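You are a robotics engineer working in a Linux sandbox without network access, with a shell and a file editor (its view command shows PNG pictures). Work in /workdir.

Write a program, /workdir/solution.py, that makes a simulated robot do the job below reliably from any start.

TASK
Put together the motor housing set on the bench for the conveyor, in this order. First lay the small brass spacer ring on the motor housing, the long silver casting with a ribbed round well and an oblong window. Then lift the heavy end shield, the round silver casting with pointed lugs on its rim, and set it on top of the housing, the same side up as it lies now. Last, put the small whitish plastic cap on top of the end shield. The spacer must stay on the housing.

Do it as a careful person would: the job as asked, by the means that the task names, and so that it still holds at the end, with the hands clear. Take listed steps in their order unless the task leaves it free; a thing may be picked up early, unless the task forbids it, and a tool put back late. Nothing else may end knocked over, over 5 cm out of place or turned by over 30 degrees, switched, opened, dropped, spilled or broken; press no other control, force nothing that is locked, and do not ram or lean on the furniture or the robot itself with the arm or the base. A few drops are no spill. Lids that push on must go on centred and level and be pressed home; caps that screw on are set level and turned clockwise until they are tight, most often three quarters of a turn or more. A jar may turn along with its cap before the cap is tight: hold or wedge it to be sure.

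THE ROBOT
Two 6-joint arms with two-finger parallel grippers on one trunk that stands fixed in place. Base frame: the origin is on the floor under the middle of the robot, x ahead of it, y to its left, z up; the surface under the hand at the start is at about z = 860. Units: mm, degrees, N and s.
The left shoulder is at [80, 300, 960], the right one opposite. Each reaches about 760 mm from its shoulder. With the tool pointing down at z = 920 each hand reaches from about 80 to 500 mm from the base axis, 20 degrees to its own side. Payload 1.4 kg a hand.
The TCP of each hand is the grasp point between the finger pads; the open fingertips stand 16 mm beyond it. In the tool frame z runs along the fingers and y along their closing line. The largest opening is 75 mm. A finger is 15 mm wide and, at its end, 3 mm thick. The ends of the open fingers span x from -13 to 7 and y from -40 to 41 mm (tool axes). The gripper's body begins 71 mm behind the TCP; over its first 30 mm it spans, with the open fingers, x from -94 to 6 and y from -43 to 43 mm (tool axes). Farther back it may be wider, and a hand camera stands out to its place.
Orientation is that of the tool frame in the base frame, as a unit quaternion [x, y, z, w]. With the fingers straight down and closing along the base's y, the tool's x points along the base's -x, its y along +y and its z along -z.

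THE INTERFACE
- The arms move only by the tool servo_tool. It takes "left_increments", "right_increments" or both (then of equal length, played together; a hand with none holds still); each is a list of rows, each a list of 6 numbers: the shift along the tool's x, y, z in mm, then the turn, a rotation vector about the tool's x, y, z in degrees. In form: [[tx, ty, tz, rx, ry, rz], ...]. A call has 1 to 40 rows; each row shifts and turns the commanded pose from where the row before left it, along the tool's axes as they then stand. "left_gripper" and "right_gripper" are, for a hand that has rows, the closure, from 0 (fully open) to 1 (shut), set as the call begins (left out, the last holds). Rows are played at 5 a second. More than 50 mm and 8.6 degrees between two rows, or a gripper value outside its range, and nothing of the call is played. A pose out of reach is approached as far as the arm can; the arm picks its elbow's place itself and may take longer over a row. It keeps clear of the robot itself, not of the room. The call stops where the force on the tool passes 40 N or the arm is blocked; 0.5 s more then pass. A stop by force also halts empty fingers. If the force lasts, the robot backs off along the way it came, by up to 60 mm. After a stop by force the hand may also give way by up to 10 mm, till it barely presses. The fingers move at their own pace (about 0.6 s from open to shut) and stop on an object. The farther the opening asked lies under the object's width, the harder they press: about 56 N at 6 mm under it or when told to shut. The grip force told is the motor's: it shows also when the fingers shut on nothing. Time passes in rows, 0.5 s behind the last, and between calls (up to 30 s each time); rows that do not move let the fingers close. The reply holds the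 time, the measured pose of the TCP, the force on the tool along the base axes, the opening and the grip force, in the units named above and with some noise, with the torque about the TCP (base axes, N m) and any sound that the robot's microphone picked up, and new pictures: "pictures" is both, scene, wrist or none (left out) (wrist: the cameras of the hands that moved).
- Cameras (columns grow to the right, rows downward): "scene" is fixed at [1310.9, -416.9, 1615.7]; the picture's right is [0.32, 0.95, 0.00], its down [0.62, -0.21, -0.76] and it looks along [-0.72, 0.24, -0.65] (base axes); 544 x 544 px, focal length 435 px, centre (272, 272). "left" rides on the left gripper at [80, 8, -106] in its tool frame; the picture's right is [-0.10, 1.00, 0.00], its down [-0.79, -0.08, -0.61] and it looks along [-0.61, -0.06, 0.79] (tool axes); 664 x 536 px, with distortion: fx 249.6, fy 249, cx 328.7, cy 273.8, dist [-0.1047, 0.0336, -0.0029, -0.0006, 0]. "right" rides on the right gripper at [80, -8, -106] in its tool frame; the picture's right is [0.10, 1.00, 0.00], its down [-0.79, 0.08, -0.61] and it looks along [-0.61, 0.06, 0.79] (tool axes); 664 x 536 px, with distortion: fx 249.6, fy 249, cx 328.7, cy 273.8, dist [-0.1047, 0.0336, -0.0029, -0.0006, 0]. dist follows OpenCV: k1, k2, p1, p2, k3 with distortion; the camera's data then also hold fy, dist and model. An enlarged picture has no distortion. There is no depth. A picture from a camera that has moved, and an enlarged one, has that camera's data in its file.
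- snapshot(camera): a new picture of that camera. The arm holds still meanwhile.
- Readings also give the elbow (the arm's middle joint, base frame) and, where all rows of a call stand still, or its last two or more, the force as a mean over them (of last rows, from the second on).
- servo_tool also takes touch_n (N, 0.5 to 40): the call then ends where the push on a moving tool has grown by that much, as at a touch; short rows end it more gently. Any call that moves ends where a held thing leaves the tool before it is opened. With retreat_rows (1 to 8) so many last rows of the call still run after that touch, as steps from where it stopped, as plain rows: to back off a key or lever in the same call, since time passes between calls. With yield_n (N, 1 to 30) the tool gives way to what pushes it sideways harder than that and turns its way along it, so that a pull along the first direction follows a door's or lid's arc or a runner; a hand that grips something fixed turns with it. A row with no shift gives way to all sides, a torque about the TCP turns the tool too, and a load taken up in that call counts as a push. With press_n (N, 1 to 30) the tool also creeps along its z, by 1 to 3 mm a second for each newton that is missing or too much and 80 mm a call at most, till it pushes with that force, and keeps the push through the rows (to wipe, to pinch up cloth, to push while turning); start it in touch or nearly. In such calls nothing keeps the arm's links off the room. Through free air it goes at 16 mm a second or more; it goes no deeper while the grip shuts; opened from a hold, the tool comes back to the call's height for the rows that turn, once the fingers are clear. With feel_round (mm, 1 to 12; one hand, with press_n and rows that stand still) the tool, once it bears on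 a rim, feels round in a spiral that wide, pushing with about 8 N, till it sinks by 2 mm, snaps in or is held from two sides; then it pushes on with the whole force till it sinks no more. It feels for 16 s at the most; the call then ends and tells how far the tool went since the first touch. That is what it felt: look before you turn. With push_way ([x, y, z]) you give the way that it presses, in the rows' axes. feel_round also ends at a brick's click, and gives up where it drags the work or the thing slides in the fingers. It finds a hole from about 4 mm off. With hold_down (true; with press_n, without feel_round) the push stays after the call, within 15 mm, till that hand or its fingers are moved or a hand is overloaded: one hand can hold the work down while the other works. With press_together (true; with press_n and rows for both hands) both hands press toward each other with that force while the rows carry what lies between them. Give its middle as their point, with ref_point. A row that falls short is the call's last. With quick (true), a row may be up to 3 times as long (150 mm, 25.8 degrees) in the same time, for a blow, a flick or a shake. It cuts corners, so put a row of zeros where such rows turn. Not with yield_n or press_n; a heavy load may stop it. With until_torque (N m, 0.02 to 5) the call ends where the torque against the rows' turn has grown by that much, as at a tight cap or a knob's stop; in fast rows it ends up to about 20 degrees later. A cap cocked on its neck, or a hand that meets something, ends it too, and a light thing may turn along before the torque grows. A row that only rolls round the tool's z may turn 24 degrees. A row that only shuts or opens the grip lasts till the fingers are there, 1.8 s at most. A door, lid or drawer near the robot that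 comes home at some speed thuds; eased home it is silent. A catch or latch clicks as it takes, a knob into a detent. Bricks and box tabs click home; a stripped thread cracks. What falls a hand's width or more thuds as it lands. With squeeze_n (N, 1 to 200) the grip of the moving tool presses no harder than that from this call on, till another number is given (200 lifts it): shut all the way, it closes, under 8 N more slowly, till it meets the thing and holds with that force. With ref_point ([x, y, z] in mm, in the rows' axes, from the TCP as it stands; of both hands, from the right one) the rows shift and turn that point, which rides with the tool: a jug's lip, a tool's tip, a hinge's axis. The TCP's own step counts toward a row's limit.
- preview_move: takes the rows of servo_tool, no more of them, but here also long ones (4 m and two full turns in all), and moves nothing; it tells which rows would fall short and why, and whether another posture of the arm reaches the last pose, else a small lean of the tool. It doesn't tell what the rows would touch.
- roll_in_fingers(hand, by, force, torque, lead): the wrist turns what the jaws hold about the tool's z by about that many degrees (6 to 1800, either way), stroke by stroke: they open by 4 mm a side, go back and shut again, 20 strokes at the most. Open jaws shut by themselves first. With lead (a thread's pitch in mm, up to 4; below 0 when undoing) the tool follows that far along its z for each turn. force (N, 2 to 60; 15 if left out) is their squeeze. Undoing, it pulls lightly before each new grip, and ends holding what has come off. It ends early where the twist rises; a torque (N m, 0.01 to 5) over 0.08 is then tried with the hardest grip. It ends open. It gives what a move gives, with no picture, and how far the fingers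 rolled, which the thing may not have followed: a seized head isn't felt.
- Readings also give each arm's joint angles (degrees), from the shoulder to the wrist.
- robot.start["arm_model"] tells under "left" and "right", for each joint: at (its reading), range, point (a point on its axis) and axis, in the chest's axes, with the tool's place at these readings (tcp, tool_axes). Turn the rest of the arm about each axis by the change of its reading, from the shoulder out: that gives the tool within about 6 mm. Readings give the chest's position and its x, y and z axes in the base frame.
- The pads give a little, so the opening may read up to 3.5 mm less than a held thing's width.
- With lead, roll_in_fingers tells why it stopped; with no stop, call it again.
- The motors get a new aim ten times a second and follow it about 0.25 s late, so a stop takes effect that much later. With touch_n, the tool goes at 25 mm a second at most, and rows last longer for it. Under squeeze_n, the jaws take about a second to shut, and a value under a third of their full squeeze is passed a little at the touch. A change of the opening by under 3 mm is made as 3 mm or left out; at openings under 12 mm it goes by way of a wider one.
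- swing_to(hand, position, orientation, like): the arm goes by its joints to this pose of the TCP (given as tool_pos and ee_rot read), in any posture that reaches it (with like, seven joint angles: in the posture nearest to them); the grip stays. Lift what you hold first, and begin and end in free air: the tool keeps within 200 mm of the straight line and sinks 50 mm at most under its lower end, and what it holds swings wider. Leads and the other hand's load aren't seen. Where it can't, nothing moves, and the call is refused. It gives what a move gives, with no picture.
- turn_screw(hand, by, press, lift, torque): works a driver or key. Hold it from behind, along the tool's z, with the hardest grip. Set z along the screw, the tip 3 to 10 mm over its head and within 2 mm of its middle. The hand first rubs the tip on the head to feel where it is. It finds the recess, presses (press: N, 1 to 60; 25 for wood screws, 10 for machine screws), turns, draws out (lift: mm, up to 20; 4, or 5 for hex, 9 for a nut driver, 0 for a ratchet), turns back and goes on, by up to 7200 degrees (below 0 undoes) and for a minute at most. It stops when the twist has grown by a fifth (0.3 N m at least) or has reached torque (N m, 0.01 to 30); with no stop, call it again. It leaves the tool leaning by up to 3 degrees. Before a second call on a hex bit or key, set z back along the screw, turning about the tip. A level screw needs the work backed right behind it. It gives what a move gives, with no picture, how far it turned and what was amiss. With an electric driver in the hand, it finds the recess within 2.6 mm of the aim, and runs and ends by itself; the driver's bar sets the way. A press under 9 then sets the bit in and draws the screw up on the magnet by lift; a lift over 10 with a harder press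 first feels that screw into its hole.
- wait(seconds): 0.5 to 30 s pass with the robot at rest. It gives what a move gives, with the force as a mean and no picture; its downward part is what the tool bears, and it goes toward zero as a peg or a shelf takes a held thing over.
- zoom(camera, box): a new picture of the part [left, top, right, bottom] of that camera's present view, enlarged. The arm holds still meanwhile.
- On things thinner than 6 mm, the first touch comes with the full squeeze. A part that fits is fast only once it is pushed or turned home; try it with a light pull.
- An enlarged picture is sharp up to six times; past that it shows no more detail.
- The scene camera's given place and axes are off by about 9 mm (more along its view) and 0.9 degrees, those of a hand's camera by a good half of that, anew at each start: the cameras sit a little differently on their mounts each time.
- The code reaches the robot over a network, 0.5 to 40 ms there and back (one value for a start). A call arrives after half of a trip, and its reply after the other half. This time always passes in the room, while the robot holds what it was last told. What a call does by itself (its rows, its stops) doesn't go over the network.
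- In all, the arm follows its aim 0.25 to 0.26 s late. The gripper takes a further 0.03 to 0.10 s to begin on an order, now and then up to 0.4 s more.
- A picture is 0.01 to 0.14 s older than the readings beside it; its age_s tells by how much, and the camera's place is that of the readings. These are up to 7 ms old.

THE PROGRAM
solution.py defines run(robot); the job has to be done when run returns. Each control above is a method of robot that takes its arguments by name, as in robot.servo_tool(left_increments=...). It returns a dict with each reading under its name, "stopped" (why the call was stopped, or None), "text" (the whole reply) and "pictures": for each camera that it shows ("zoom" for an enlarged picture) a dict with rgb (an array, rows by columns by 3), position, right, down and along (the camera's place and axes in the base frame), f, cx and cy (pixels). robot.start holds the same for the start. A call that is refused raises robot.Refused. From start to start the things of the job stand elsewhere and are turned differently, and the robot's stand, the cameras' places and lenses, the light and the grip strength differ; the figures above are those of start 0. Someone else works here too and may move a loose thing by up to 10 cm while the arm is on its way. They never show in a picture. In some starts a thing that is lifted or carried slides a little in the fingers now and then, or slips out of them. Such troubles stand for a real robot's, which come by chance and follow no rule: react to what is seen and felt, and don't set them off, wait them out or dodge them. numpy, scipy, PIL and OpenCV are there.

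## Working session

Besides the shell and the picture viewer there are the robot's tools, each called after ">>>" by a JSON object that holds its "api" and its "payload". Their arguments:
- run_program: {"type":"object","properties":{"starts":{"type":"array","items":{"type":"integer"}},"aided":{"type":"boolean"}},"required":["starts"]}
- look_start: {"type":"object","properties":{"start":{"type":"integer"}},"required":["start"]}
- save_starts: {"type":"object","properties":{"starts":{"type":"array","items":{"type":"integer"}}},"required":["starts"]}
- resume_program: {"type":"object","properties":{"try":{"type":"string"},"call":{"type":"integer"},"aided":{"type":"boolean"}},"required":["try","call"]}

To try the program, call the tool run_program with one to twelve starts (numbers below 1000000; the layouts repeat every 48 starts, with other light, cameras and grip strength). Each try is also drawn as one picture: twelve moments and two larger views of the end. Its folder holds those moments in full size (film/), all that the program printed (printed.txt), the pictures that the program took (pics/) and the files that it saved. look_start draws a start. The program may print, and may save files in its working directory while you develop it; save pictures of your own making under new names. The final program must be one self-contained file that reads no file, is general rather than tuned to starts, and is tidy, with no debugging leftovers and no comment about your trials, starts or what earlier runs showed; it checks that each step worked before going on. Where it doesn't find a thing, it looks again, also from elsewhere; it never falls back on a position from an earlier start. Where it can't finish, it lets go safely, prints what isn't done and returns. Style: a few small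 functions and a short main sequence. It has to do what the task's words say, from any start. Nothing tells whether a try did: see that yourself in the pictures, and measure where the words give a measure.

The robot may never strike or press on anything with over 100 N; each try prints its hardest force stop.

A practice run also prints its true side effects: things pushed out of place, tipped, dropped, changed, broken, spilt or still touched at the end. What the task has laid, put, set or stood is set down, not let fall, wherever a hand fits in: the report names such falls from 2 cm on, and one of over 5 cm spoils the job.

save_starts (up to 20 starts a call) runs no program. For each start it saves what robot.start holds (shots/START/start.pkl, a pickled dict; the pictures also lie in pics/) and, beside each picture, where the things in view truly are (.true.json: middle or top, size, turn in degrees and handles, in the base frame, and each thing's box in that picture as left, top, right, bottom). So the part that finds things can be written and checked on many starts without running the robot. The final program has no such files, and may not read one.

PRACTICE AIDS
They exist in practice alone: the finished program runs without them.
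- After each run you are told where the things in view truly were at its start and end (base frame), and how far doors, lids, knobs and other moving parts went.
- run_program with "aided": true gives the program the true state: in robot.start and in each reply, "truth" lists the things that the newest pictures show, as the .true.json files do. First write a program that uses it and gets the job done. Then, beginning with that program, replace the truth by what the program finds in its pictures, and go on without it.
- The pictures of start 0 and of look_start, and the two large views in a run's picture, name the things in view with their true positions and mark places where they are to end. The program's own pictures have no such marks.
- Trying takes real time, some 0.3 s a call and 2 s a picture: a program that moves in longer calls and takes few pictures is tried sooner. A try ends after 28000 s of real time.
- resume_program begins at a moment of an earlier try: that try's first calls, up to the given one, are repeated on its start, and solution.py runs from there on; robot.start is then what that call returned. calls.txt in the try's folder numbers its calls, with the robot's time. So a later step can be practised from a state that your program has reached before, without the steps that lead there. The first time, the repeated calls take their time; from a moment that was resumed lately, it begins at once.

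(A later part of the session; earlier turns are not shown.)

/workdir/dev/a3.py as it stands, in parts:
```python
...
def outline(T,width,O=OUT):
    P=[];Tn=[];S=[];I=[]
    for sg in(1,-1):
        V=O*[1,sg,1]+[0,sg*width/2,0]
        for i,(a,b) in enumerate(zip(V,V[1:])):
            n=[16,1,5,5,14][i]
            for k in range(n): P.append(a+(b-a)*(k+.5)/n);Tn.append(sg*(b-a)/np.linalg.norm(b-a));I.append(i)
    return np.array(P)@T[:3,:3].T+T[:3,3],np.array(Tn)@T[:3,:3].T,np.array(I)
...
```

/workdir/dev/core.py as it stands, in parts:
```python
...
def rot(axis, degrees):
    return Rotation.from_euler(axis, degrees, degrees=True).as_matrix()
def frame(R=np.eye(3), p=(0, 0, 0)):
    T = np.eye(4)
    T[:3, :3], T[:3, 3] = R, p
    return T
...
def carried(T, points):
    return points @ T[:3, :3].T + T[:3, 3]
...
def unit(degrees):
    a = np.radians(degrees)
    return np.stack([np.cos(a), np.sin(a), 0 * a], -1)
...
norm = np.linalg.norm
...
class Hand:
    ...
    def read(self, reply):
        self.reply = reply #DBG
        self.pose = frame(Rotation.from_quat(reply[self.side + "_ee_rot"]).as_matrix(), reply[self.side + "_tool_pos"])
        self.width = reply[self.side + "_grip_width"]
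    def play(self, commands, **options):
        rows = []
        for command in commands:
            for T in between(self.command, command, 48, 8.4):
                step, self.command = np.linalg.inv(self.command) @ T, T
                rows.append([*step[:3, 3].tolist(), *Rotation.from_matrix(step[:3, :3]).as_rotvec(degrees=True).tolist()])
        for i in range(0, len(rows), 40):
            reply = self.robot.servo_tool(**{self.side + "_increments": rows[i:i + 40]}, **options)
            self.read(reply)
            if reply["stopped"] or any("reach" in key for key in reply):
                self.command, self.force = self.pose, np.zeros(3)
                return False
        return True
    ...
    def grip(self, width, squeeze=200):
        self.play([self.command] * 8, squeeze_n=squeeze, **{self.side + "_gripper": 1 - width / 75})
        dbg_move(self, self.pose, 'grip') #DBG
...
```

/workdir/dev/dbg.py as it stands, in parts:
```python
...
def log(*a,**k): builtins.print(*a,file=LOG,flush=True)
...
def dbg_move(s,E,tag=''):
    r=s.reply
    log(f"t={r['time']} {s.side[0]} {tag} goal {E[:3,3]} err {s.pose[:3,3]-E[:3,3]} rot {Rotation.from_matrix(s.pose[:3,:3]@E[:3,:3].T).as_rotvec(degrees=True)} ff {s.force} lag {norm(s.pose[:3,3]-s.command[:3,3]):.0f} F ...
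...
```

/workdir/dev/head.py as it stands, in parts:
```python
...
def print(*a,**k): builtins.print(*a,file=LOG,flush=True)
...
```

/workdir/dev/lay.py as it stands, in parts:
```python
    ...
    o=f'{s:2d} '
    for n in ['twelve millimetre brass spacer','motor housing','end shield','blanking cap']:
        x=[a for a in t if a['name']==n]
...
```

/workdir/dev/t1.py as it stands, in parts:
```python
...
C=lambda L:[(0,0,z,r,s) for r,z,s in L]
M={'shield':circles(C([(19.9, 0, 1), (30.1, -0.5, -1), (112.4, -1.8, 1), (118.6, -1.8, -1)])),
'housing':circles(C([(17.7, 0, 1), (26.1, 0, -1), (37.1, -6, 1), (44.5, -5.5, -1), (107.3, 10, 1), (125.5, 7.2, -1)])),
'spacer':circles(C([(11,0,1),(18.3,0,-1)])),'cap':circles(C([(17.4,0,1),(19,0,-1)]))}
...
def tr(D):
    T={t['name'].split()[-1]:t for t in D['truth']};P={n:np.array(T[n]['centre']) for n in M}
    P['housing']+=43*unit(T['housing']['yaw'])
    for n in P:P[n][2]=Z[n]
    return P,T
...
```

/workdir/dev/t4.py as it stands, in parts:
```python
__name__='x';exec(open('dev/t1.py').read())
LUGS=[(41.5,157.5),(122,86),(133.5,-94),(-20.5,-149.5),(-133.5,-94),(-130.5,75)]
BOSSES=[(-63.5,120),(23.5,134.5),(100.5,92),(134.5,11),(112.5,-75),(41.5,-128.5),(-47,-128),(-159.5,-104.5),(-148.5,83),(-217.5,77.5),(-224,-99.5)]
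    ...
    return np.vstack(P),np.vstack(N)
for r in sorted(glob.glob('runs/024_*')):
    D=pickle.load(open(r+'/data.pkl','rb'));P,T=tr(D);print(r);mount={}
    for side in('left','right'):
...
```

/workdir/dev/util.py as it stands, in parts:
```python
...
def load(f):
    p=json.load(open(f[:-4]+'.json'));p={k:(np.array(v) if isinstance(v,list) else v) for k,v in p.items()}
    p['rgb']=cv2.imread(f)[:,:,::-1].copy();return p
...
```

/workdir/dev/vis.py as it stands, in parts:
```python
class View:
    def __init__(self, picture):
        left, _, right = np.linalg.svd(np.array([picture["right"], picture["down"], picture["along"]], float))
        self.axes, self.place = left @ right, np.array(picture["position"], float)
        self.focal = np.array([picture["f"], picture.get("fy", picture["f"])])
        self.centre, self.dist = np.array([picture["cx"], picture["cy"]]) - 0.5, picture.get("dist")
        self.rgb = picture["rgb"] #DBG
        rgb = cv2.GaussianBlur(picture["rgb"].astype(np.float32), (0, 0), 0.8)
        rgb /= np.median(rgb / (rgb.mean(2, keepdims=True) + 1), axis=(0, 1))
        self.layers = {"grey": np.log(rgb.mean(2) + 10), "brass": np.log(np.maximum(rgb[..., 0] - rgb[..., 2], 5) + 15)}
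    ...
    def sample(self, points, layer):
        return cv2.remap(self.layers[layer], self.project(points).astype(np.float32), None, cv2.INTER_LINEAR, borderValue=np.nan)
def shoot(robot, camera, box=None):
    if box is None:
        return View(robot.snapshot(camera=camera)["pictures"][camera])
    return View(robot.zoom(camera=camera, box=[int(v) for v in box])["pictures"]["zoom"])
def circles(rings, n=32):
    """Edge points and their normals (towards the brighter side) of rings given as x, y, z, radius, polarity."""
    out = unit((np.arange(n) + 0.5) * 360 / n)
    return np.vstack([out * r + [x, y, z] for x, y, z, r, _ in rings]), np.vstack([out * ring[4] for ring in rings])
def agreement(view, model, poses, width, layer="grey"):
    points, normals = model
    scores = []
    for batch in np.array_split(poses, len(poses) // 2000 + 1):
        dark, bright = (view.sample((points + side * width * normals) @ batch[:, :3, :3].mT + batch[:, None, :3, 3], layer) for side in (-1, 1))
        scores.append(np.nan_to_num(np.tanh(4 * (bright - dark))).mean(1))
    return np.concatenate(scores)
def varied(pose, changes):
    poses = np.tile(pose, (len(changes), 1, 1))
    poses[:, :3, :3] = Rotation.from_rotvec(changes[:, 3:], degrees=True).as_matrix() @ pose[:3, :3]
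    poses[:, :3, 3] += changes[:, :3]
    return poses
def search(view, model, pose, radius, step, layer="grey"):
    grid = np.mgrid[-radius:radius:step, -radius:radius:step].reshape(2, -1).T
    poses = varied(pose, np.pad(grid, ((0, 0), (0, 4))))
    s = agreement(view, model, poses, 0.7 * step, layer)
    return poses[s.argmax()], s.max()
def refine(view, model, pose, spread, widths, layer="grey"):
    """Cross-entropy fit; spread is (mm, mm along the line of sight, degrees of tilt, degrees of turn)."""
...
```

View /workdir/dev/v.png

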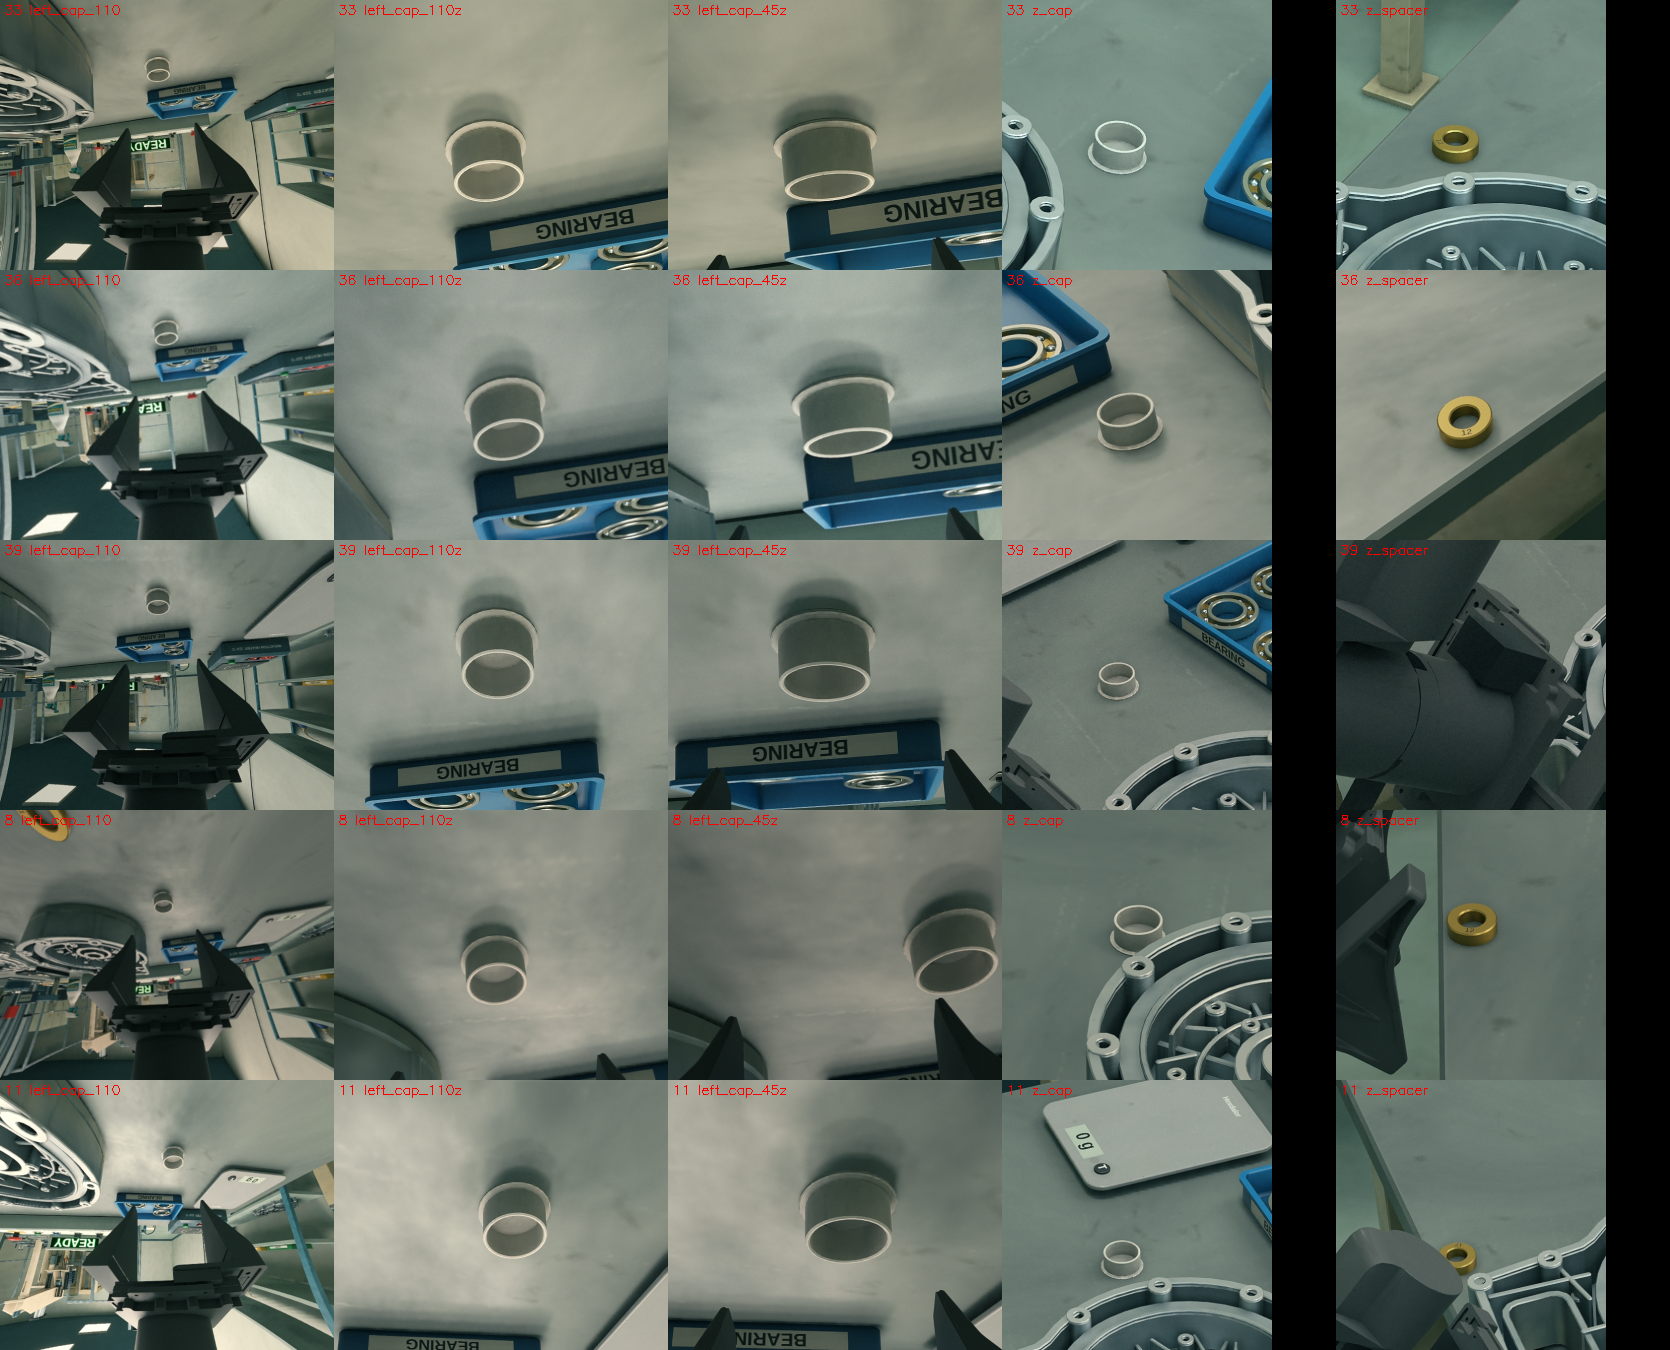

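```bash
cd /workdir; cat > dev/t5.py <<'EOF'
__name__='x';exec(open('dev/t1.py').read())
src=open('dev/t4.py').read();exec(src[src.index('LUGS='):src.index('for r in sorted')])
R={'shield':C([(19.9, 0, 1), (30.1, -0.5, -1), (112.4, -1.8, 1), (118.6, -1.8, -1)]),
'housing':C([(17.7, 0, 1), (26.1, 0, -1), (37.1, -6, 1), (44.5, -5.5, -1), (107.3, 10, 1), (125.5, 7.2, -1)])}
B={'shield':[(x,y,0) for x,y in LUGS],'housing':[(x,y,18) for x,y in BOSSES]};rr={'shield':[4.5,11],'housing':[4,11]}
def full(n):
    return tuple(np.vstack(x) for x in zip(circles(R[n]),circles([(*b,r,s) for b in B[n] for r,s in zip(rr[n],(1,-1))],8)))
V={'shield':[],'housing':[]}
for r in sorted(glob.glob('runs/024_*')):
    D=pickle.load(open(r+'/data.pkl','rb'));P,T=tr(D)
    for k in D:
        n=k.split('_')[1] if '_' in k else ''
        if n not in V or k.endswith('60'):continue
        v=View(D[k]);m=M[n];sc=k[0]=='z'
        g,s=search(v,m if sc else (m[0][:64],m[1][:64]),frame(rot('z',T[n]['yaw']),P[n]),70,3)
        g,s=refine(v,full(n),g,(3,30,1,1) if sc else (3,15,4,3),(3,1))
        if s>.4:V[n].append([v,g,sc,P[n]])
def tot(n,model,d,w): return sum(agreement(v,model,g@varied(np.eye(4),np.pad(d,((0,0),(0,3)))),w) for v,g,_,_ in V[n])/len(V[n])
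def opt(f,x,sd):
    rng=np.random.default_rng(1);x=np.array(x,float);cov=np.diag(np.square(sd))
    for w in np.geomspace(2,1,7):
        t=rng.multivariate_normal(x,cov,150);s=f(t,w);b=t[np.argsort(-s)[:20]];x=b.mean(0);cov=.3*cov+np.cov(b.T)
    return x,f(x[None],1)[0]
def rings(n,t,sg,w,k):
    o=unit((np.arange(k)+.5)*360/k);tt=0
    for v,g,_,_ in V[n]:
        a,b=(v.sample(carried(g,t[:,None,:3]+o*(t[:,None,3:]+s*sg*w)),'grey') for s in(-1,1));tt=tt+np.nan_to_num(np.tanh(4*(b-a))).mean(1)
    return tt/len(V[n])
for n in V:
  for it in range(3):
    out=[]
    for i,(x,y,z,r,sg) in enumerate(R[n]):
        p,s=opt(lambda t,w:rings(n,t,sg,w,48),[x,y,z,r],[2,2,2,1.5]);R[n][i]=(*p,sg);out.append(s)
    for i,b in enumerate(B[n]):
        p,s=opt(lambda t,w:sum(rings(n,np.pad(t,((0,0),(0,1)),constant_values=r),sg,w,12) for r,sg in zip(rr[n],(1,-1)))/2,b,[2,2,2]);B[n][i]=tuple(p);out.append(s)
    for j,sg in enumerate((1,-1)):
        c=np.arange(-2,2.1,.25)+rr[n][j];rr[n][j]=c[np.argmax(sum(rings(n,np.c_[np.tile(b,(len(c),1)),c],sg,1,12) for b in B[n]))]
    ss=[]
    for e in V[n]:
        e[1],s=refine(e[0],full(n),e[1],(2,15 if e[2] else 5,1,1),(2,1));ss.append(s)
    print(n,len(V[n]),np.round(out,2).tolist(),'%.3f'%np.mean(ss),'scene dz',np.mean([e[1][2,3]-e[3][2] for e in V[n] if e[2]]),'hand dz',np.mean([e[1][2,3]-e[3][2] for e in V[n] if not e[2]]),'tilt',np.mean([e[1][2,:2]*57 for e in V[n]],0))
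  print(np.array(R[n]),np.array(B[n]).round(1).tolist(),rr[n])
EOF
time python3 dev/t5.py
```

```text
shield 23 [0.9900000095367432, 0.699999988079071, 0.7200000286102295, 0.6499999761581421, 0.5899999737739563, 0.6100000143051147, 0.5400000214576721, 0.5, 0.5799999833106995, 0.5199999809265137] 0.689 scene dz -11.293527106957795 hand dz -1.9987385528530883 tilt [-0.6 -0.2]
shield 23 [0.9900000095367432, 0.699999988079071, 0.7200000286102295, 0.6600000262260437, 0.6200000047683716, 0.6499999761581421, 0.5699999928474426, 0.5199999809265137, 0.6000000238418579, 0.550000011920929] 0.689 scene dz -10.8970064136819 hand dz -1.8965136058002752 tilt [-0.6 -0.2]
shield 23 [0.9900000095367432, 0.699999988079071, 0.7200000286102295, 0.6600000262260437, 0.6200000047683716, 0.6600000262260437, 0.5699999928474426, 0.5199999809265137, 0.6000000238418579, 0.550000011920929] 0.689 scene dz -10.536561038668795 hand dz -1.8410960511588712 tilt [-0.6 -0.2]
[[ -0.2  -0.1  -0.4  19.6   1. ]
 [ -0.1  -0.1  -0.5  30.4  -1. ]
 [ -0.3  -0.2  -3.2 112.4   1. ]
 [ -0.   -0.   -2.1 118.3  -1. ]] [[41.7, 157.6, 0.8], [122.6, 86.1, 0.7], [133.7, -93.4, 0.9], [-20.6, -148.9, 0.7], [-133.3, -94.2, 0.6], [-130.0, 74.6, 0.7]] [np.float64(4.0), np.float64(10.5)]
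housing 28 [0.9900000095367432, 0.9100000262260437, 0.8999999761581421, 0.8700000047683716, 0.7300000190734863, 0.7200000286102295, 0.5199999809265137, 0.550000011920929, 0.5299999713897705, 0.5, 0.47999998927116394, 0.6499999761581421, 0.6600000262260437, 0.4300000071525574, 0.38999998569488525, 0.17000000178813934, 0.23999999463558197] 0.692 scene dz 0.45976043944241 hand dz 1.8131904726818817 tilt [-0.4  0.4]
housing 28 [0.9900000095367432, 0.9100000262260437, 0.9100000262260437, 0.8799999952316284, 0.7300000190734863, 0.7400000095367432, 0.5600000023841858, 0.6200000047683716, 0.5799999833106995, 0.5199999809265137, 0.5099999904632568, 0.6800000071525574, 0.7200000286102295, 0.4699999988079071, 0.44999998807907104, 0.18000000715255737, 0.27000001072883606] 0.695 scene dz 0.5055737703768463 hand dz 1.787669388126794 tilt [-0.4  0.4]
housing 28 [0.9900000095367432, 0.9100000262260437, 0.9100000262260437, 0.8799999952316284, 0.7300000190734863, 0.7400000095367432, 0.5699999928474426, 0.6200000047683716, 0.5799999833106995, 0.5199999809265137, 0.5099999904632568, 0.6800000071525574, 0.7200000286102295, 0.4699999988079071, 0.46000000834465027, 0.18000000715255737, 0.27000001072883606] 0.695 scene dz 0.1772346288829567 hand dz 1.7923312335614483 tilt [-0.3  0.4]
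[[ -0.1   0.2  -0.5  17.1   1. ]
 [ -0.2   0.1  -0.9  26.8  -1. ]
 [ -0.1   0.1  -6.   36.6   1. ]
 [ -0.1   0.   -6.3  45.2  -1. ]
 [ -0.3   0.2   9.1 107.    1. ]
 [ -0.1   0.2   6.3 125.9  -1. ]] [[-63.9, 119.6, 19.1], [23.5, 133.5, 19.3], [101.1, 91.1, 19.6], [135.7, 9.9, 19.3], [112.7, -75.0, 19.2], [42.0, -128.7, 19.4], [-46.6, -127.7, 19.5], [-158.2, -103.8, 19.4], [-148.6, 82.2, 18.8], [-217.5, 76.8, 20.0], [-222.9, -99.4, 18.9]] [np.float64(3.0), np.float64(11.5)]
real	0m42.432s
user	0m38.187s
sys	0m5.772s
```

```bash
cd /workdir; cat > dev/main.py <<'EOF'
"""Assemble the motor housing set: spacer on the housing, end shield on the housing, cap on the shield.

The shield weighs more than one hand may carry and lies beyond the other hand's reach, so it is
lifted one side at a time: the front onto the housing's rim, then the back, and then it is centred.
Lengths are in mm, angles in degrees, forces in N; poses are 4 x 4 matrices in the base frame.
"""
from itertools import product

import cv2
import numpy as np
from numpy.linalg import inv, norm
from scipy.spatial import ConvexHull
from scipy.spatial.transform import Rotation

BENCH = 860.0
UP = np.array([0.0, 0.0, 1.0])


class Trouble(Exception):
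    """A step did not go as planned."""


# ---------------------------------------------------------------- geometry

def rot(axis, degrees):
    return cv2.Rodrigues(np.radians(degrees) * np.eye(3)["xyz".index(axis)])[0]


def frame(R=np.eye(3), p=(0, 0, 0)):
    T = np.eye(4)
    T[:3, :3], T[:3, 3] = R, p
    return T


def spot(T):
    return T[..., :3, 3]


def moved(T, shift):
    return frame(T[:3, :3], spot(T) + shift)


def turned(T, R, pivot):
    return frame(R @ T[:3, :3], pivot + R @ (spot(T) - pivot))


def carried(T, points):
    return points @ T[:3, :3].T + spot(T)


def heading(v):
    return np.degrees(np.arctan2(v[1], v[0]))


def unit(degrees):
    a = np.radians(degrees)
    return np.stack([np.cos(a), np.sin(a), 0 * a], -1)


def wrap(degrees):
    return (degrees + 180) % 360 - 180


def flat(v):
    return v * np.array([1, 1, 0])


def lean(T):
    return np.degrees(np.arccos(min(T[2, 2], 1)))


def between(A, B, mm, degrees=6):
    """Poses from A (left out) straight to B, in steps no longer than given."""
    turn, shift = Rotation.from_matrix(B[:3, :3] @ A[:3, :3].T).as_rotvec(), spot(B) - spot(A)
    n = int(max(norm(shift) / mm, np.degrees(norm(turn)) / degrees)) + 1
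    return [frame(cv2.Rodrigues(turn * k / n)[0] @ A[:3, :3], spot(A) + shift * k / n) for k in range(1, n + 1)]


# ---------------------------------------------------------------- the parts

def circles(rings, n):
    """Edge points and their normals (towards the brighter side) for rings of x, y, z, radius, polarity."""
    out = unit((np.arange(n) + 0.5) * 360 / n)
    return np.hstack([[out * radius + [x, y, z], out * polarity] for x, y, z, radius, polarity in rings])


def lines(corners, facing):
    """Edge points and normals along a chain of corners, for a camera that looks along `facing`."""
    edges = []
    for a, b in zip(corners, corners[1:]):
        points, normal = np.linspace(a, b, 17)[1::2], np.cross(facing, np.subtract(b, a))
        edges.append([points, np.tile(normal / norm(normal), (len(points), 1))])
    return np.hstack(edges)


def holes(places, z):
    return circles([(x, y, z, radius, polarity) for x, y in places for radius, polarity in ((3.7, 1), (11, -1))], 8)


def rim(radius, knobs):
    """Outline points of a round casting with bosses."""
    return np.vstack([radius * unit(np.arange(0, 360, 5))] + [12 * unit(np.arange(0, 360, 30)) + [x, y, 0] for x, y in knobs])


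class Part:
    """A part's looks and shape. Its frame lies in the middle of its hub's top, `height` over its foot."""

    def __init__(self, name, height, rings, marks=None, outline=None, top=0, layer="grey", squeeze=None, hold=None):
        self.name, self.height, self.marks, self.outline = name, height, marks, outline
        self.layer, self.squeeze, self.hold = layer, squeeze, hold
        self.edges = circles([(0, 0, *ring) for ring in rings], 32)
        self.hub = self.edges[:, :64]
        if outline is not None:
            self.faces = ConvexHull(np.vstack([outline + UP * top, outline - UP * height])).equations

    def distance(self, pose, points):
        """How far the points stay outside the part's convex hull."""
        return (carried(inv(pose), points) @ self.faces[:, :3].T + self.faces[:, 3]).max(-1)


LUGS = [(41.7, 157.6), (122.6, 86.1), (133.7, -93.4), (-20.6, -148.9), (-133.3, -94.2), (-130, 74.6)]
BOSSES = [(-63.9, 119.6), (23.5, 133.5), (101.1, 91.1), (135.7, 9.9), (112.7, -75), (42, -128.7), (-46.6, -127.7),
          (-158.2, -103.8), (-148.6, 82.2), (-217.5, 76.8), (-222.9, -99.4)]
WINDOW = [(-115, 87, 17), (-213, 77, 17), (-221, -102, 17), (-90, -112, 17)]
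SPACER = Part("spacer", 12, [(0, 11, 1), (0, 18.3, -1)], layer="brass", squeeze=30, hold=1)
CAP = Part("cap", 20, [(0, 17.4, 1), (0, 19, -1)], squeeze=12, hold=7)
SHIELD = Part("end shield", 48, [(-0.4, 19.7, 1), (-0.5, 30.3, -1), (-3, 112.4, 1), (-2, 118.3, -1)],
              holes(LUGS, 0.7), rim(142, LUGS))
HOUSING = Part("housing", 59, [(-0.5, 17.3, 1), (-0.8, 26.6, -1), (-6, 36.7, 1), (-6.3, 45.1, -1), (9.1, 107, 1), (6.3, 125.9, -1)],
               np.hstack([holes(BOSSES, 19.3), lines(WINDOW, -UP)]), rim(147, BOSSES), top=19)
RIM = BENCH + 78                      # height of the housing's rim
GAPS = [0, 56, 112, 182, 238, 293]    # directions of the gaps between the shield's lugs
WEIGHT, HEEL, GRIP = 19.6, 148, 122   # of the shield; radii at which it tips and at which it is pinched


# ---------------------------------------------------------------- seeing

class View:
    """A picture with its camera's geometry."""

    def __init__(self, picture, correction):
        left, _, right = np.linalg.svd(np.array([picture["right"], picture["down"], picture["along"]], float))
        self.axes, self.place = left @ right, picture["position"] + correction
        self.focal = np.array([picture["f"], picture.get("fy", picture["f"])])
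        self.centre, self.dist = np.array([picture["cx"], picture["cy"]]) - 0.5, picture.get("dist")
        self.size = np.array(picture["rgb"].shape[1::-1])
        rgb = cv2.GaussianBlur(picture["rgb"].astype(np.float32), (0, 0), 0.8)
        red, green, blue = cv2.split(rgb / np.median(rgb / (rgb.mean(2, keepdims=True) + 1), axis=(0, 1)))
        self.layers = {"grey": np.log((red + green + blue) / 3 + 10), "brass": np.log(np.maximum(red + green - blue, 0) + 10),
                       "yellow": (red - blue) / (red + blue + 20)}

    def project(self, points):
        x, y, z = np.moveaxis(((points - self.place) @ self.axes.T).astype(np.float32), -1, 0)
        z = np.maximum(z, np.hypot(x, y) / 2.5 + 1)
        x, y = x / z, y / z
        if self.dist is not None:
            k1, k2, p1, p2, k3 = self.dist
            r2 = x * x + y * y
            k = 1 + r2 * (k1 + r2 * (k2 + r2 * k3))
            x, y = x * k + 2 * p1 * x * y + p2 * (r2 + 2 * x * x), y * k + p1 * (r2 + 2 * y * y) + 2 * p2 * x * y
        return (np.stack([x, y], -1) * self.focal + self.centre).astype(np.float32)

    def sample(self, points, layer):
        return cv2.remap(self.layers[layer], self.project(points), None, cv2.INTER_LINEAR, borderValue=np.nan)

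    def box(self, centre, radius):
        """The part of the picture that shows so much around a point."""
        pixels = self.project(centre + radius * np.vstack([unit(np.arange(0, 360, 30)), UP / 2, -UP / 2]))
        half = self.size / 2 * np.clip((np.ptp(pixels, axis=0) / self.size).max(), 1 / 6, 1)
        middle = np.clip((pixels.min(0) + pixels.max(0)) / 2, half, self.size - half)
        return [int(v) for v in (*(middle - half), *(middle + half))]

    def at_height(self, pose, z):
        """The pose slid along the line of sight to a known height."""
        sight = spot(pose) - self.place
        return moved(pose, sight * (z - pose[2, 3]) / sight[2])


def agreement(view, model, poses, width, layer="grey"):
    """How well the picture's edges follow the model's at each of the poses: 1 at best."""
    scores = []
    for batch in np.array_split(poses, len(poses) // 2000 + 1):
        dark, bright = (view.sample((model[0] + side * width * model[1]) @ batch[:, :3, :3].swapaxes(1, 2) + spot(batch)[:, None], layer)
                        for side in (-1, 1))
        scores.append(np.nan_to_num(np.tanh(4 * (bright - dark))).mean(1))
    return np.concatenate(scores)


def varied(pose, changes):
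    """The pose after each of the changes: a shift and a rotation vector."""
    poses = np.tile(pose, (len(changes), 1, 1))
    poses[:, :3, :3] = Rotation.from_rotvec(changes[:, 3:], degrees=True).as_matrix() @ pose[:3, :3]
    poses[:, :3, 3] += changes[:, :3]
    return poses


def refine(view, model, pose, spread, widths, layer="grey"):
    """Cross-entropy fit; spread is the doubt in place, in distance, in tilt and in turn. Gives score and pose."""
    place, distance, tilt, turn = spread
    sight = (spot(pose) - view.place) / norm(spot(pose) - view.place)
    mean, doubt = np.zeros(6), np.diag(np.square([place, place, place, tilt, tilt, turn], dtype=float))
    doubt[:3, :3] += np.outer(sight, sight) * distance ** 2
    random = np.random.default_rng(0)
    for width in np.geomspace(*widths, 14):
        tries = random.multivariate_normal(mean, doubt, 400)
        best = tries[np.argsort(-agreement(view, model, varied(pose, tries), width, layer))[:50]]
        mean, doubt = best.mean(0), 0.3 * doubt + np.cov(best.T)
    fitted = varied(pose, mean[None])
    return agreement(view, model, fitted, widths[1], layer)[0], fitted[0]


def peaks(view, model, poses, width, count, layer="grey"):
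    """The best few of the poses that differ clearly from each other."""
    scores, ends = agreement(view, model, poses, width, layer), spot(poses) + 50 * poses[:, :3, 0]
    for _ in range(count):
        best = scores.argmax()
        scores[norm(ends - ends[best], axis=1) < 8] = -1
        yield poses[best]


def by_score(fit):
    return fit[0]


def locate(view, part, guess, radius):
    """The part's pose within the radius of the guess, or None."""
    small, pixel = part.marks is None, norm(spot(guess) - view.place) / view.focal[0]
    step = 1.5 if small else 3
    grid = np.mgrid[-radius:radius:step, -radius:radius:step].reshape(2, -1).T @ guess[:3, :2].T
    starts = peaks(view, part.hub, varied(guess, np.pad(grid, ((0, 0), (0, 3)))), 0.7 * step, 6, part.layer)
    spread, widths = (step, norm(spot(guess) - view.place) / 20, 3, 0), (step, max(pixel, 0.6 if small else 1))
    fits = [refine(view, part.edges, start, spread, widths, part.layer) for start in starts]
    fits = [fit for fit in fits if part is not SPACER or is_brass(view, fit[1])]
    score, pose = max(fits, key=by_score, default=(0, guess))
    if not small:
        turns = varied(pose, np.outer(np.arange(360), np.r_[0, 0, 0, pose[:3, 2]]))
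        model = np.hstack([part.edges, part.marks])
        score, pose = max((refine(view, model, start, (1.5, 5, 1, 1), (2.5, widths[1])) for start in peaks(view, part.marks, turns, 2.5, 3)), key=by_score)
    hub = agreement(view, part.hub, pose[None], widths[1], part.layer)[0]
    dbg_locate(view, part, guess, pose, score, hub, fits)  #DBG
    return pose if hub > 0.5 and score > 0.35 else None


def is_brass(view, pose):
    return np.nan_to_num(view.sample(carried(pose, 15 * unit(np.arange(0, 360, 20)))[None], "yellow")).mean() > 0.1


# ---------------------------------------------------------------- the arms

SHOULDER = {"left": np.array([60.0, 300, 960]), "right": np.array([60.0, -300, 960])}
OUTSET, UPPER, FORE, BEND, WRIST, PALM = 20, 264, 252.3, 13.76, 73.8, np.array([44, 0, 166.6])
LOW, HIGH = np.array([-148, -88, 14, -88, -88, -118]), np.array([148, 118, 175, 88, 88, 118])
GIVE = np.array([0.716, 0.716, 0.716, 5.73, 5.73, 5.73])   # joint deflection per N m
STICK = np.array([0.2, 0.62, 0.4, 0.35, 0.3, 0.25])        # joint lag from friction, and its growth per N of load
STICK_PER_N = np.array([0.005, 0.028, 0.01, 0.005, 0.005, 0])
DOWN = np.diag([-1.0, 1.0, -1.0])
TIP = np.array([7.0, 0, 16])                               # lowest corner of the fingers, in the tool frame
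FINGER = np.array([(6, 7.95, -15), (6, 5.4, -1), (6, 2.85, 13.2), (6, 0.15, 14), (-4.8, 0.15, 14), (-27, 0.5, -6)])
HULL = np.array([(x, side * y, z) for side in (1, -1) for x, y, z in
                 ((7, 36, 16), (6, 40, -15), (-27, 34, -6), (6, 55, -71), (-94, 45, -71), (6, 50, -110), (89, 18, -100), (50, 12, -125))])


def forward(side, q):
    azimuth, shoulder, elbow, pitch, yaw, roll = q
    links = np.radians([shoulder, shoulder + elbow - BEND, shoulder + elbow + pitch])
    wrist = np.array([np.sin(links), 0 * links, np.cos(links)]) @ [UPPER, FORE, WRIST] + [OUTSET, 0, 0]
    R = rot("y", shoulder + elbow + pitch - 180) @ rot("x", yaw) @ DOWN @ rot("z", roll)
    return frame(rot("z", azimuth), SHOULDER[side]) @ frame(R, wrist + R @ PALM)


def joints(side, T):
    p = spot(T) - T[:3, :3] @ PALM - SHOULDER[side]
    R = rot("z", -heading(p)) @ T[:3, :3]
    yaw, slope = np.degrees(np.arcsin(np.clip(R[1, 2], -1, 1))), np.arctan2(R[0, 2], R[2, 2]) % (2 * np.pi)
    x, z = np.hypot(p[0], p[1]) - OUTSET - WRIST * np.sin(slope), p[2] - WRIST * np.cos(slope)
    bend = np.arccos(np.clip((x * x + z * z - UPPER ** 2 - FORE ** 2) / (2 * UPPER * FORE), -1, 1))
    shoulder = np.degrees(np.arctan2(x, z) - np.arctan2(FORE * np.sin(bend), UPPER + FORE * np.cos(bend)))
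    elbow, slope = np.degrees(bend) + BEND, np.degrees(slope)
    rest = (rot("y", slope - 180) @ rot("x", yaw) @ DOWN).T @ R
    return np.array([heading(p), shoulder, elbow, slope - shoulder - elbow, yaw, heading(rest[:, 0])])


def strain(side, poses):
    """A cost that grows as the poses come near the joints' ends; infinite where they are out of reach."""
    angles = np.array([joints(side, T) for T in poses])
    spare = min((angles - LOW - [5, 5, 15, 8, 8, 8]).min(), (HIGH - 8 - angles).min())
    return np.inf if spare < 0 else max(0, 25 - spare)


def levers(side, q):
    """Torque in each joint per N on the fingertips."""
    def pad(angles):
        return carried(forward(side, angles), np.array([14, 0, 8]))
    return np.array([pad(q + 0.01 * joint) - pad(q) for joint in np.eye(6)]) / np.radians(0.01) / 1000


def tool_at(tip, azimuth, tilt):
    """The tool pose with the fingers' lowest corner at a point, leaning forward by the tilt."""
    R = rot("z", azimuth) @ rot("y", -tilt) @ DOWN
    return frame(R, tip - R @ TIP)


def backed(T, height):
    """The tool pose so much higher on its slanting way in."""
    return moved(T, height * (UP + 0.5 * np.cross(UP, T[:3, 1])))


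class Hand:
    """One arm. Its soft joints are led by their sag, their friction and the expected load."""

    def __init__(self, robot, side):
        self.robot, self.side = robot, side
        self.read(robot.start)
        self.command = self.pose
        self.sag, self.way, self.force, self.mount = np.zeros(6), np.zeros(6), np.zeros(3), None

    def read(self, reply):
        self.reply = reply  #DBG
        self.pose = frame(Rotation.from_quat(reply[self.side + "_ee_rot"]).as_matrix(), reply[self.side + "_tool_pos"])
        self.width = reply[self.side + "_grip_width"]

    def bearing(self, point):
        return heading(point - SHOULDER[self.side])

    def play(self, commands, **options):
        rows = []
        for command in commands:
            for T in between(self.command, command, 48, 8.4):
                step, self.command = inv(self.command) @ T, T
                rows.append(spot(step).tolist() + Rotation.from_matrix(step[:3, :3]).as_rotvec(degrees=True).tolist())
        for first in range(0, len(rows), 40):
            reply = self.robot.servo_tool(**{self.side + "_increments": rows[first:first + 40]}, **options)
            self.read(reply)
            if reply["stopped"] or any("reach" in key for key in reply):
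                self.command, self.force = self.pose, np.zeros(3)
                return False
        return True

    def follow(self, path, force=(0, 0, 0), learn=0.0):
        """Go through the poses while the push changes evenly to the given force; False if stopped."""
        q, commands = joints(self.side, self.pose), []
        for T, push in zip(path, np.linspace(self.force, force, len(path) + 1)[1:]):
            last, q, self.force = q, joints(self.side, T), push
            self.way = np.clip(self.way + (q - last) / 0.15, -1, 1)
            lead = self.sag + self.way * (STICK + STICK_PER_N * norm(push)) + GIVE * (levers(self.side, q) @ push)
            commands.append(forward(self.side, q + lead))
        done = self.play(commands)
        if done:
            self.sag = np.clip(self.sag + learn * (q - joints(self.side, self.pose)), -3, 3)
        dbg_move(self, path[-1])  #DBG
        return done

    def go(self, goal, mm=20, learn=0.0):
        return self.follow(between(self.pose, goal, mm), learn=learn)

    def hover(self, goal):
        """Go straight to a pose in free air and trim what is left."""
        done = self.go(goal, learn=0.6)
        for _ in range(3):
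            if done and norm(spot(self.pose) - spot(goal)) > 2:
                done = self.go(goal, learn=0.5)
        if not done:
            raise Trouble("the arm was stopped on its way")

    def fly(self, goal):
        """Go to a far pose by the joints, drawn in and raised while the arm swings round."""
        start, end = joints(self.side, self.pose), joints(self.side, goal)
        stations = [start, end]
        if abs(end[0] - start[0]) > 25:
            stations[1:1] = [[q[0], -5, 95, 55, 0, 0] for q in (start, end)]
        angles = [np.linspace(a, b, int(np.abs(np.subtract(b, a)).max() / 5) + 2)[1:] for a, b in zip(stations, stations[1:])]
        return self.follow([forward(self.side, q) for q in np.vstack(angles)], learn=0.6)

    def grip(self, width, squeeze=200):
        self.play([self.command] * 8, squeeze_n=squeeze, **{self.side + "_gripper": 1 - width / 75})
        dbg_move(self, self.pose, 'grip')  #DBG

    def holds(self):
        return 25 < self.width < 66

    def relax(self):
        """Give up the push and sink with any load until something else bears it."""
        for _ in range(5):
            before = self.pose
            self.follow([before] * 8)
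            if norm(spot(self.pose) - spot(before)) < 4:
                break

    def picture(self, box=None):
        self.read(self.robot.wait(seconds=0.5))
        shot = self.robot.zoom(camera=self.side, box=box) if box else self.robot.snapshot(camera=self.side)
        mount = np.zeros(3) if self.mount is None else self.mount
        return View(shot["pictures"]["zoom" if box else self.side], self.pose[:3, :3] @ mount)

    def calibrate(self):
        """Find how far the camera sits from its given place, by the open fingers' outline."""
        fingers = np.hstack([lines(FINGER * [1, side, 1] + [0, side * self.width / 2, 0], side * np.array([-0.55, 0, 0.83])) for side in (1, -1)])
        score, seen = refine(self.picture([210, 170, 450, 364]), fingers, self.pose, (7, 0, 0, 0), (2.5, 0.4))
        if score > 0.55:
            self.mount = spot(inv(seen) @ self.pose)
        log('mount', self.side, self.mount, score)  #DBG

    def see(self, part, guess, radius):
        if self.mount is None and self.width > 70:
            self.calibrate()
        view = self.picture()
        if part.marks is None:
            view = self.picture(view.box(spot(guess), radius + 40))
        return locate(view, part, guess, radius)

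    def overlook(self, point):
        """Take a high pose from which the camera looks down on the point."""
        azimuth, reach = self.bearing(point), norm(flat(point - SHOULDER[self.side]))
        self.fly(tool_at(flat(SHOULDER[self.side]) + unit(azimuth) * np.clip(reach - 180, 230, 420) + UP * 1090, azimuth, 28))


# ---------------------------------------------------------------- the bench

class Cell:
    """The robot's hands and cameras, and where the parts were last seen."""

    def __init__(self, robot):
        self.robot, self.hands = robot, [Hand(robot, "left"), Hand(robot, "right")]
        self.correction, self.known, self.footing = np.zeros(3), {}, []
        self.scene = View(robot.start["pictures"]["scene"], self.correction)

    def park(self):
        """Draw both arms back to where they hide least of the bench from the scene camera."""
        sights = np.linspace(self.scene.place, [[450, -450, 900], [700, 0, 900], [450, 0, 900], [450, 450, 900]], 40).reshape(-1, 1, 3)
        for hand in self.hands:
            outward = 1 if hand.side == "left" else -1
            rests = [tool_at(SHOULDER[hand.side] + 240 * unit(outward * azimuth) + UP * height, outward * azimuth, 40)
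                     for azimuth in (0, 40, 80) for height in (240, 120)]
            rest = max(rests, key=lambda T: min(220, norm(sights - carried(T, np.array([[0, 0, 0], -PALM, -1.6 * PALM])), axis=2).min()))
            if norm(spot(hand.pose) - spot(rest)) > 25:
                if hand.pose[2, 3] < 1040:
                    hand.go(backed(hand.pose, min(120, 1060 - hand.pose[2, 3])))
                hand.fly(rest)

    def see(self, part, guess, radius):
        """Look for the part with the scene camera."""
        box = self.scene.box(spot(guess) - self.correction, radius + (40 if part.marks is None else 190))
        self.view = View(self.robot.zoom(camera="scene", box=box)["pictures"]["zoom"], self.correction)
        return locate(self.view, part, guess, radius)

    def find(self, part, guesses=()):
        """Look at the guesses, then all over the bench, then from the hands."""
        radius, first = (130, [500, 270]) if part.marks is None else (200, [550, 0 if part is HOUSING else -400])
        tiles = sorted(product(np.arange(270 + radius, 800, 2 * radius - 10), first[1] + (2 * radius - 10) * np.arange(-3, 4)),
                       key=lambda tile: norm(np.subtract(tile, first)))
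        looks = [(guess, 45) for guess in guesses] + [(frame(p=[x, y, BENCH + part.height]), radius) for x, y in tiles if abs(y) < 700]
        self.park()
        for guess, radius in looks:
            pose = self.see(part, guess, radius)
            if pose is not None and abs(pose[2, 3] - self.rest_height(part, pose)) < 50:
                self.known[part] = self.view.at_height(pose, self.rest_height(part, pose))
                return self.known[part]
        for guess, radius in looks:
            hand = self.nearest(spot(guess))
            hand.overlook(spot(guess))
            pose = hand.see(part, guess, radius)
            self.park()
            if pose is not None and abs(pose[2, 3] - self.rest_height(part, pose)) < 50:
                self.known[part] = moved(pose, UP * (self.rest_height(part, pose) - pose[2, 3]))
                return self.known[part]
        raise Trouble(f"the {part.name} was not found")

    def rest_height(self, part, pose):
        """The height that the part's frame must have, by what it stands on."""
        if part is SHIELD and lean(pose) > 9:
            return BENCH + HEEL * np.sin(np.radians(lean(pose))) + SHIELD.height * pose[2, 2]
        if part is SHIELD:
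            return (RIM if pose[2, 3] > RIM + 10 else BENCH) + SHIELD.height
        hubs = [self.known[base][2, 3] for base in (HOUSING, SHIELD)
                if part.marks is None and base in self.known and norm(flat(spot(pose) - spot(self.known[base]))) < 140]
        return max(hubs, default=BENCH) + part.height

    def nearest(self, point):
        return min(self.hands, key=lambda hand: norm(point - SHOULDER[hand.side]))

    def survey(self):
        """Find the castings, and tie the scene camera to the arms by a hand's look at the housing."""
        housing = self.find(HOUSING)
        hand = self.nearest(spot(housing))
        hand.overlook(spot(housing))
        near = hand.see(HOUSING, housing, 100)
        self.park()
        far = self.see(HOUSING, housing, 100)
        if near is not None and far is not None:
            self.known[HOUSING] = frame(far[:3, :3], flat(spot(near)) + UP * housing[2, 3])
            self.correction = spot(self.known[HOUSING]) - spot(far)
        log('correction', self.correction)  #DBG
        self.footing += [*carried(self.known[HOUSING], 0.8 * HOUSING.outline), spot(self.find(SHIELD))]

    def crowding(self, poses):
        """A cost that grows as the hand in these poses comes near a casting or the bench."""
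        points = np.vstack([carried(T, HULL) for T in poses])
        room = min(base.distance(self.known[base], points).min() for base in (HOUSING, SHIELD))
        return 2 * max(0, 25 - room)


def close_in(hand, part, pose, goal_for):
    """Bring the hand just over its goal, which it corrects by looking at the part. Gives the part's pose."""
    for height, radius in ((85, 35), (40, 15)):
        hand.hover(backed(goal_for(pose), height))
        pose = hand.see(part, pose, radius)
        if pose is None:
            raise Trouble(f"the {part.name} is not where it was")
    hand.hover(backed(goal_for(pose), 28))
    return pose


# ---------------------------------------------------------------- the small parts

def holding(part, foot, azimuth, tilt):
    """The tool pose that holds the part while it stands on the point."""
    return tool_at(foot + UP * part.hold - 3 * unit(azimuth), azimuth, tilt)


def best_azimuth(cell, hand, part, foot, tilt):
    """Cost and direction of the best way in to the part standing on the point."""
    options = []
    for turn in (0, 15, -15, 30, -30, 45, -45, 60, -60):
        azimuth = hand.bearing(foot) + turn
        poses = [backed(holding(part, foot, azimuth, tilt), height) for height in (0, 30, 60, 95)]
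        cost = strain(hand.side, poses) + abs(turn) / 6
        if cost < np.inf:
            cost += cell.crowding(poses[1:] if foot[2] > BENCH + 20 else poses, poses[0])
        options.append((cost, azimuth))
    return min(options)
EOF
echo done
```

```text
done
```

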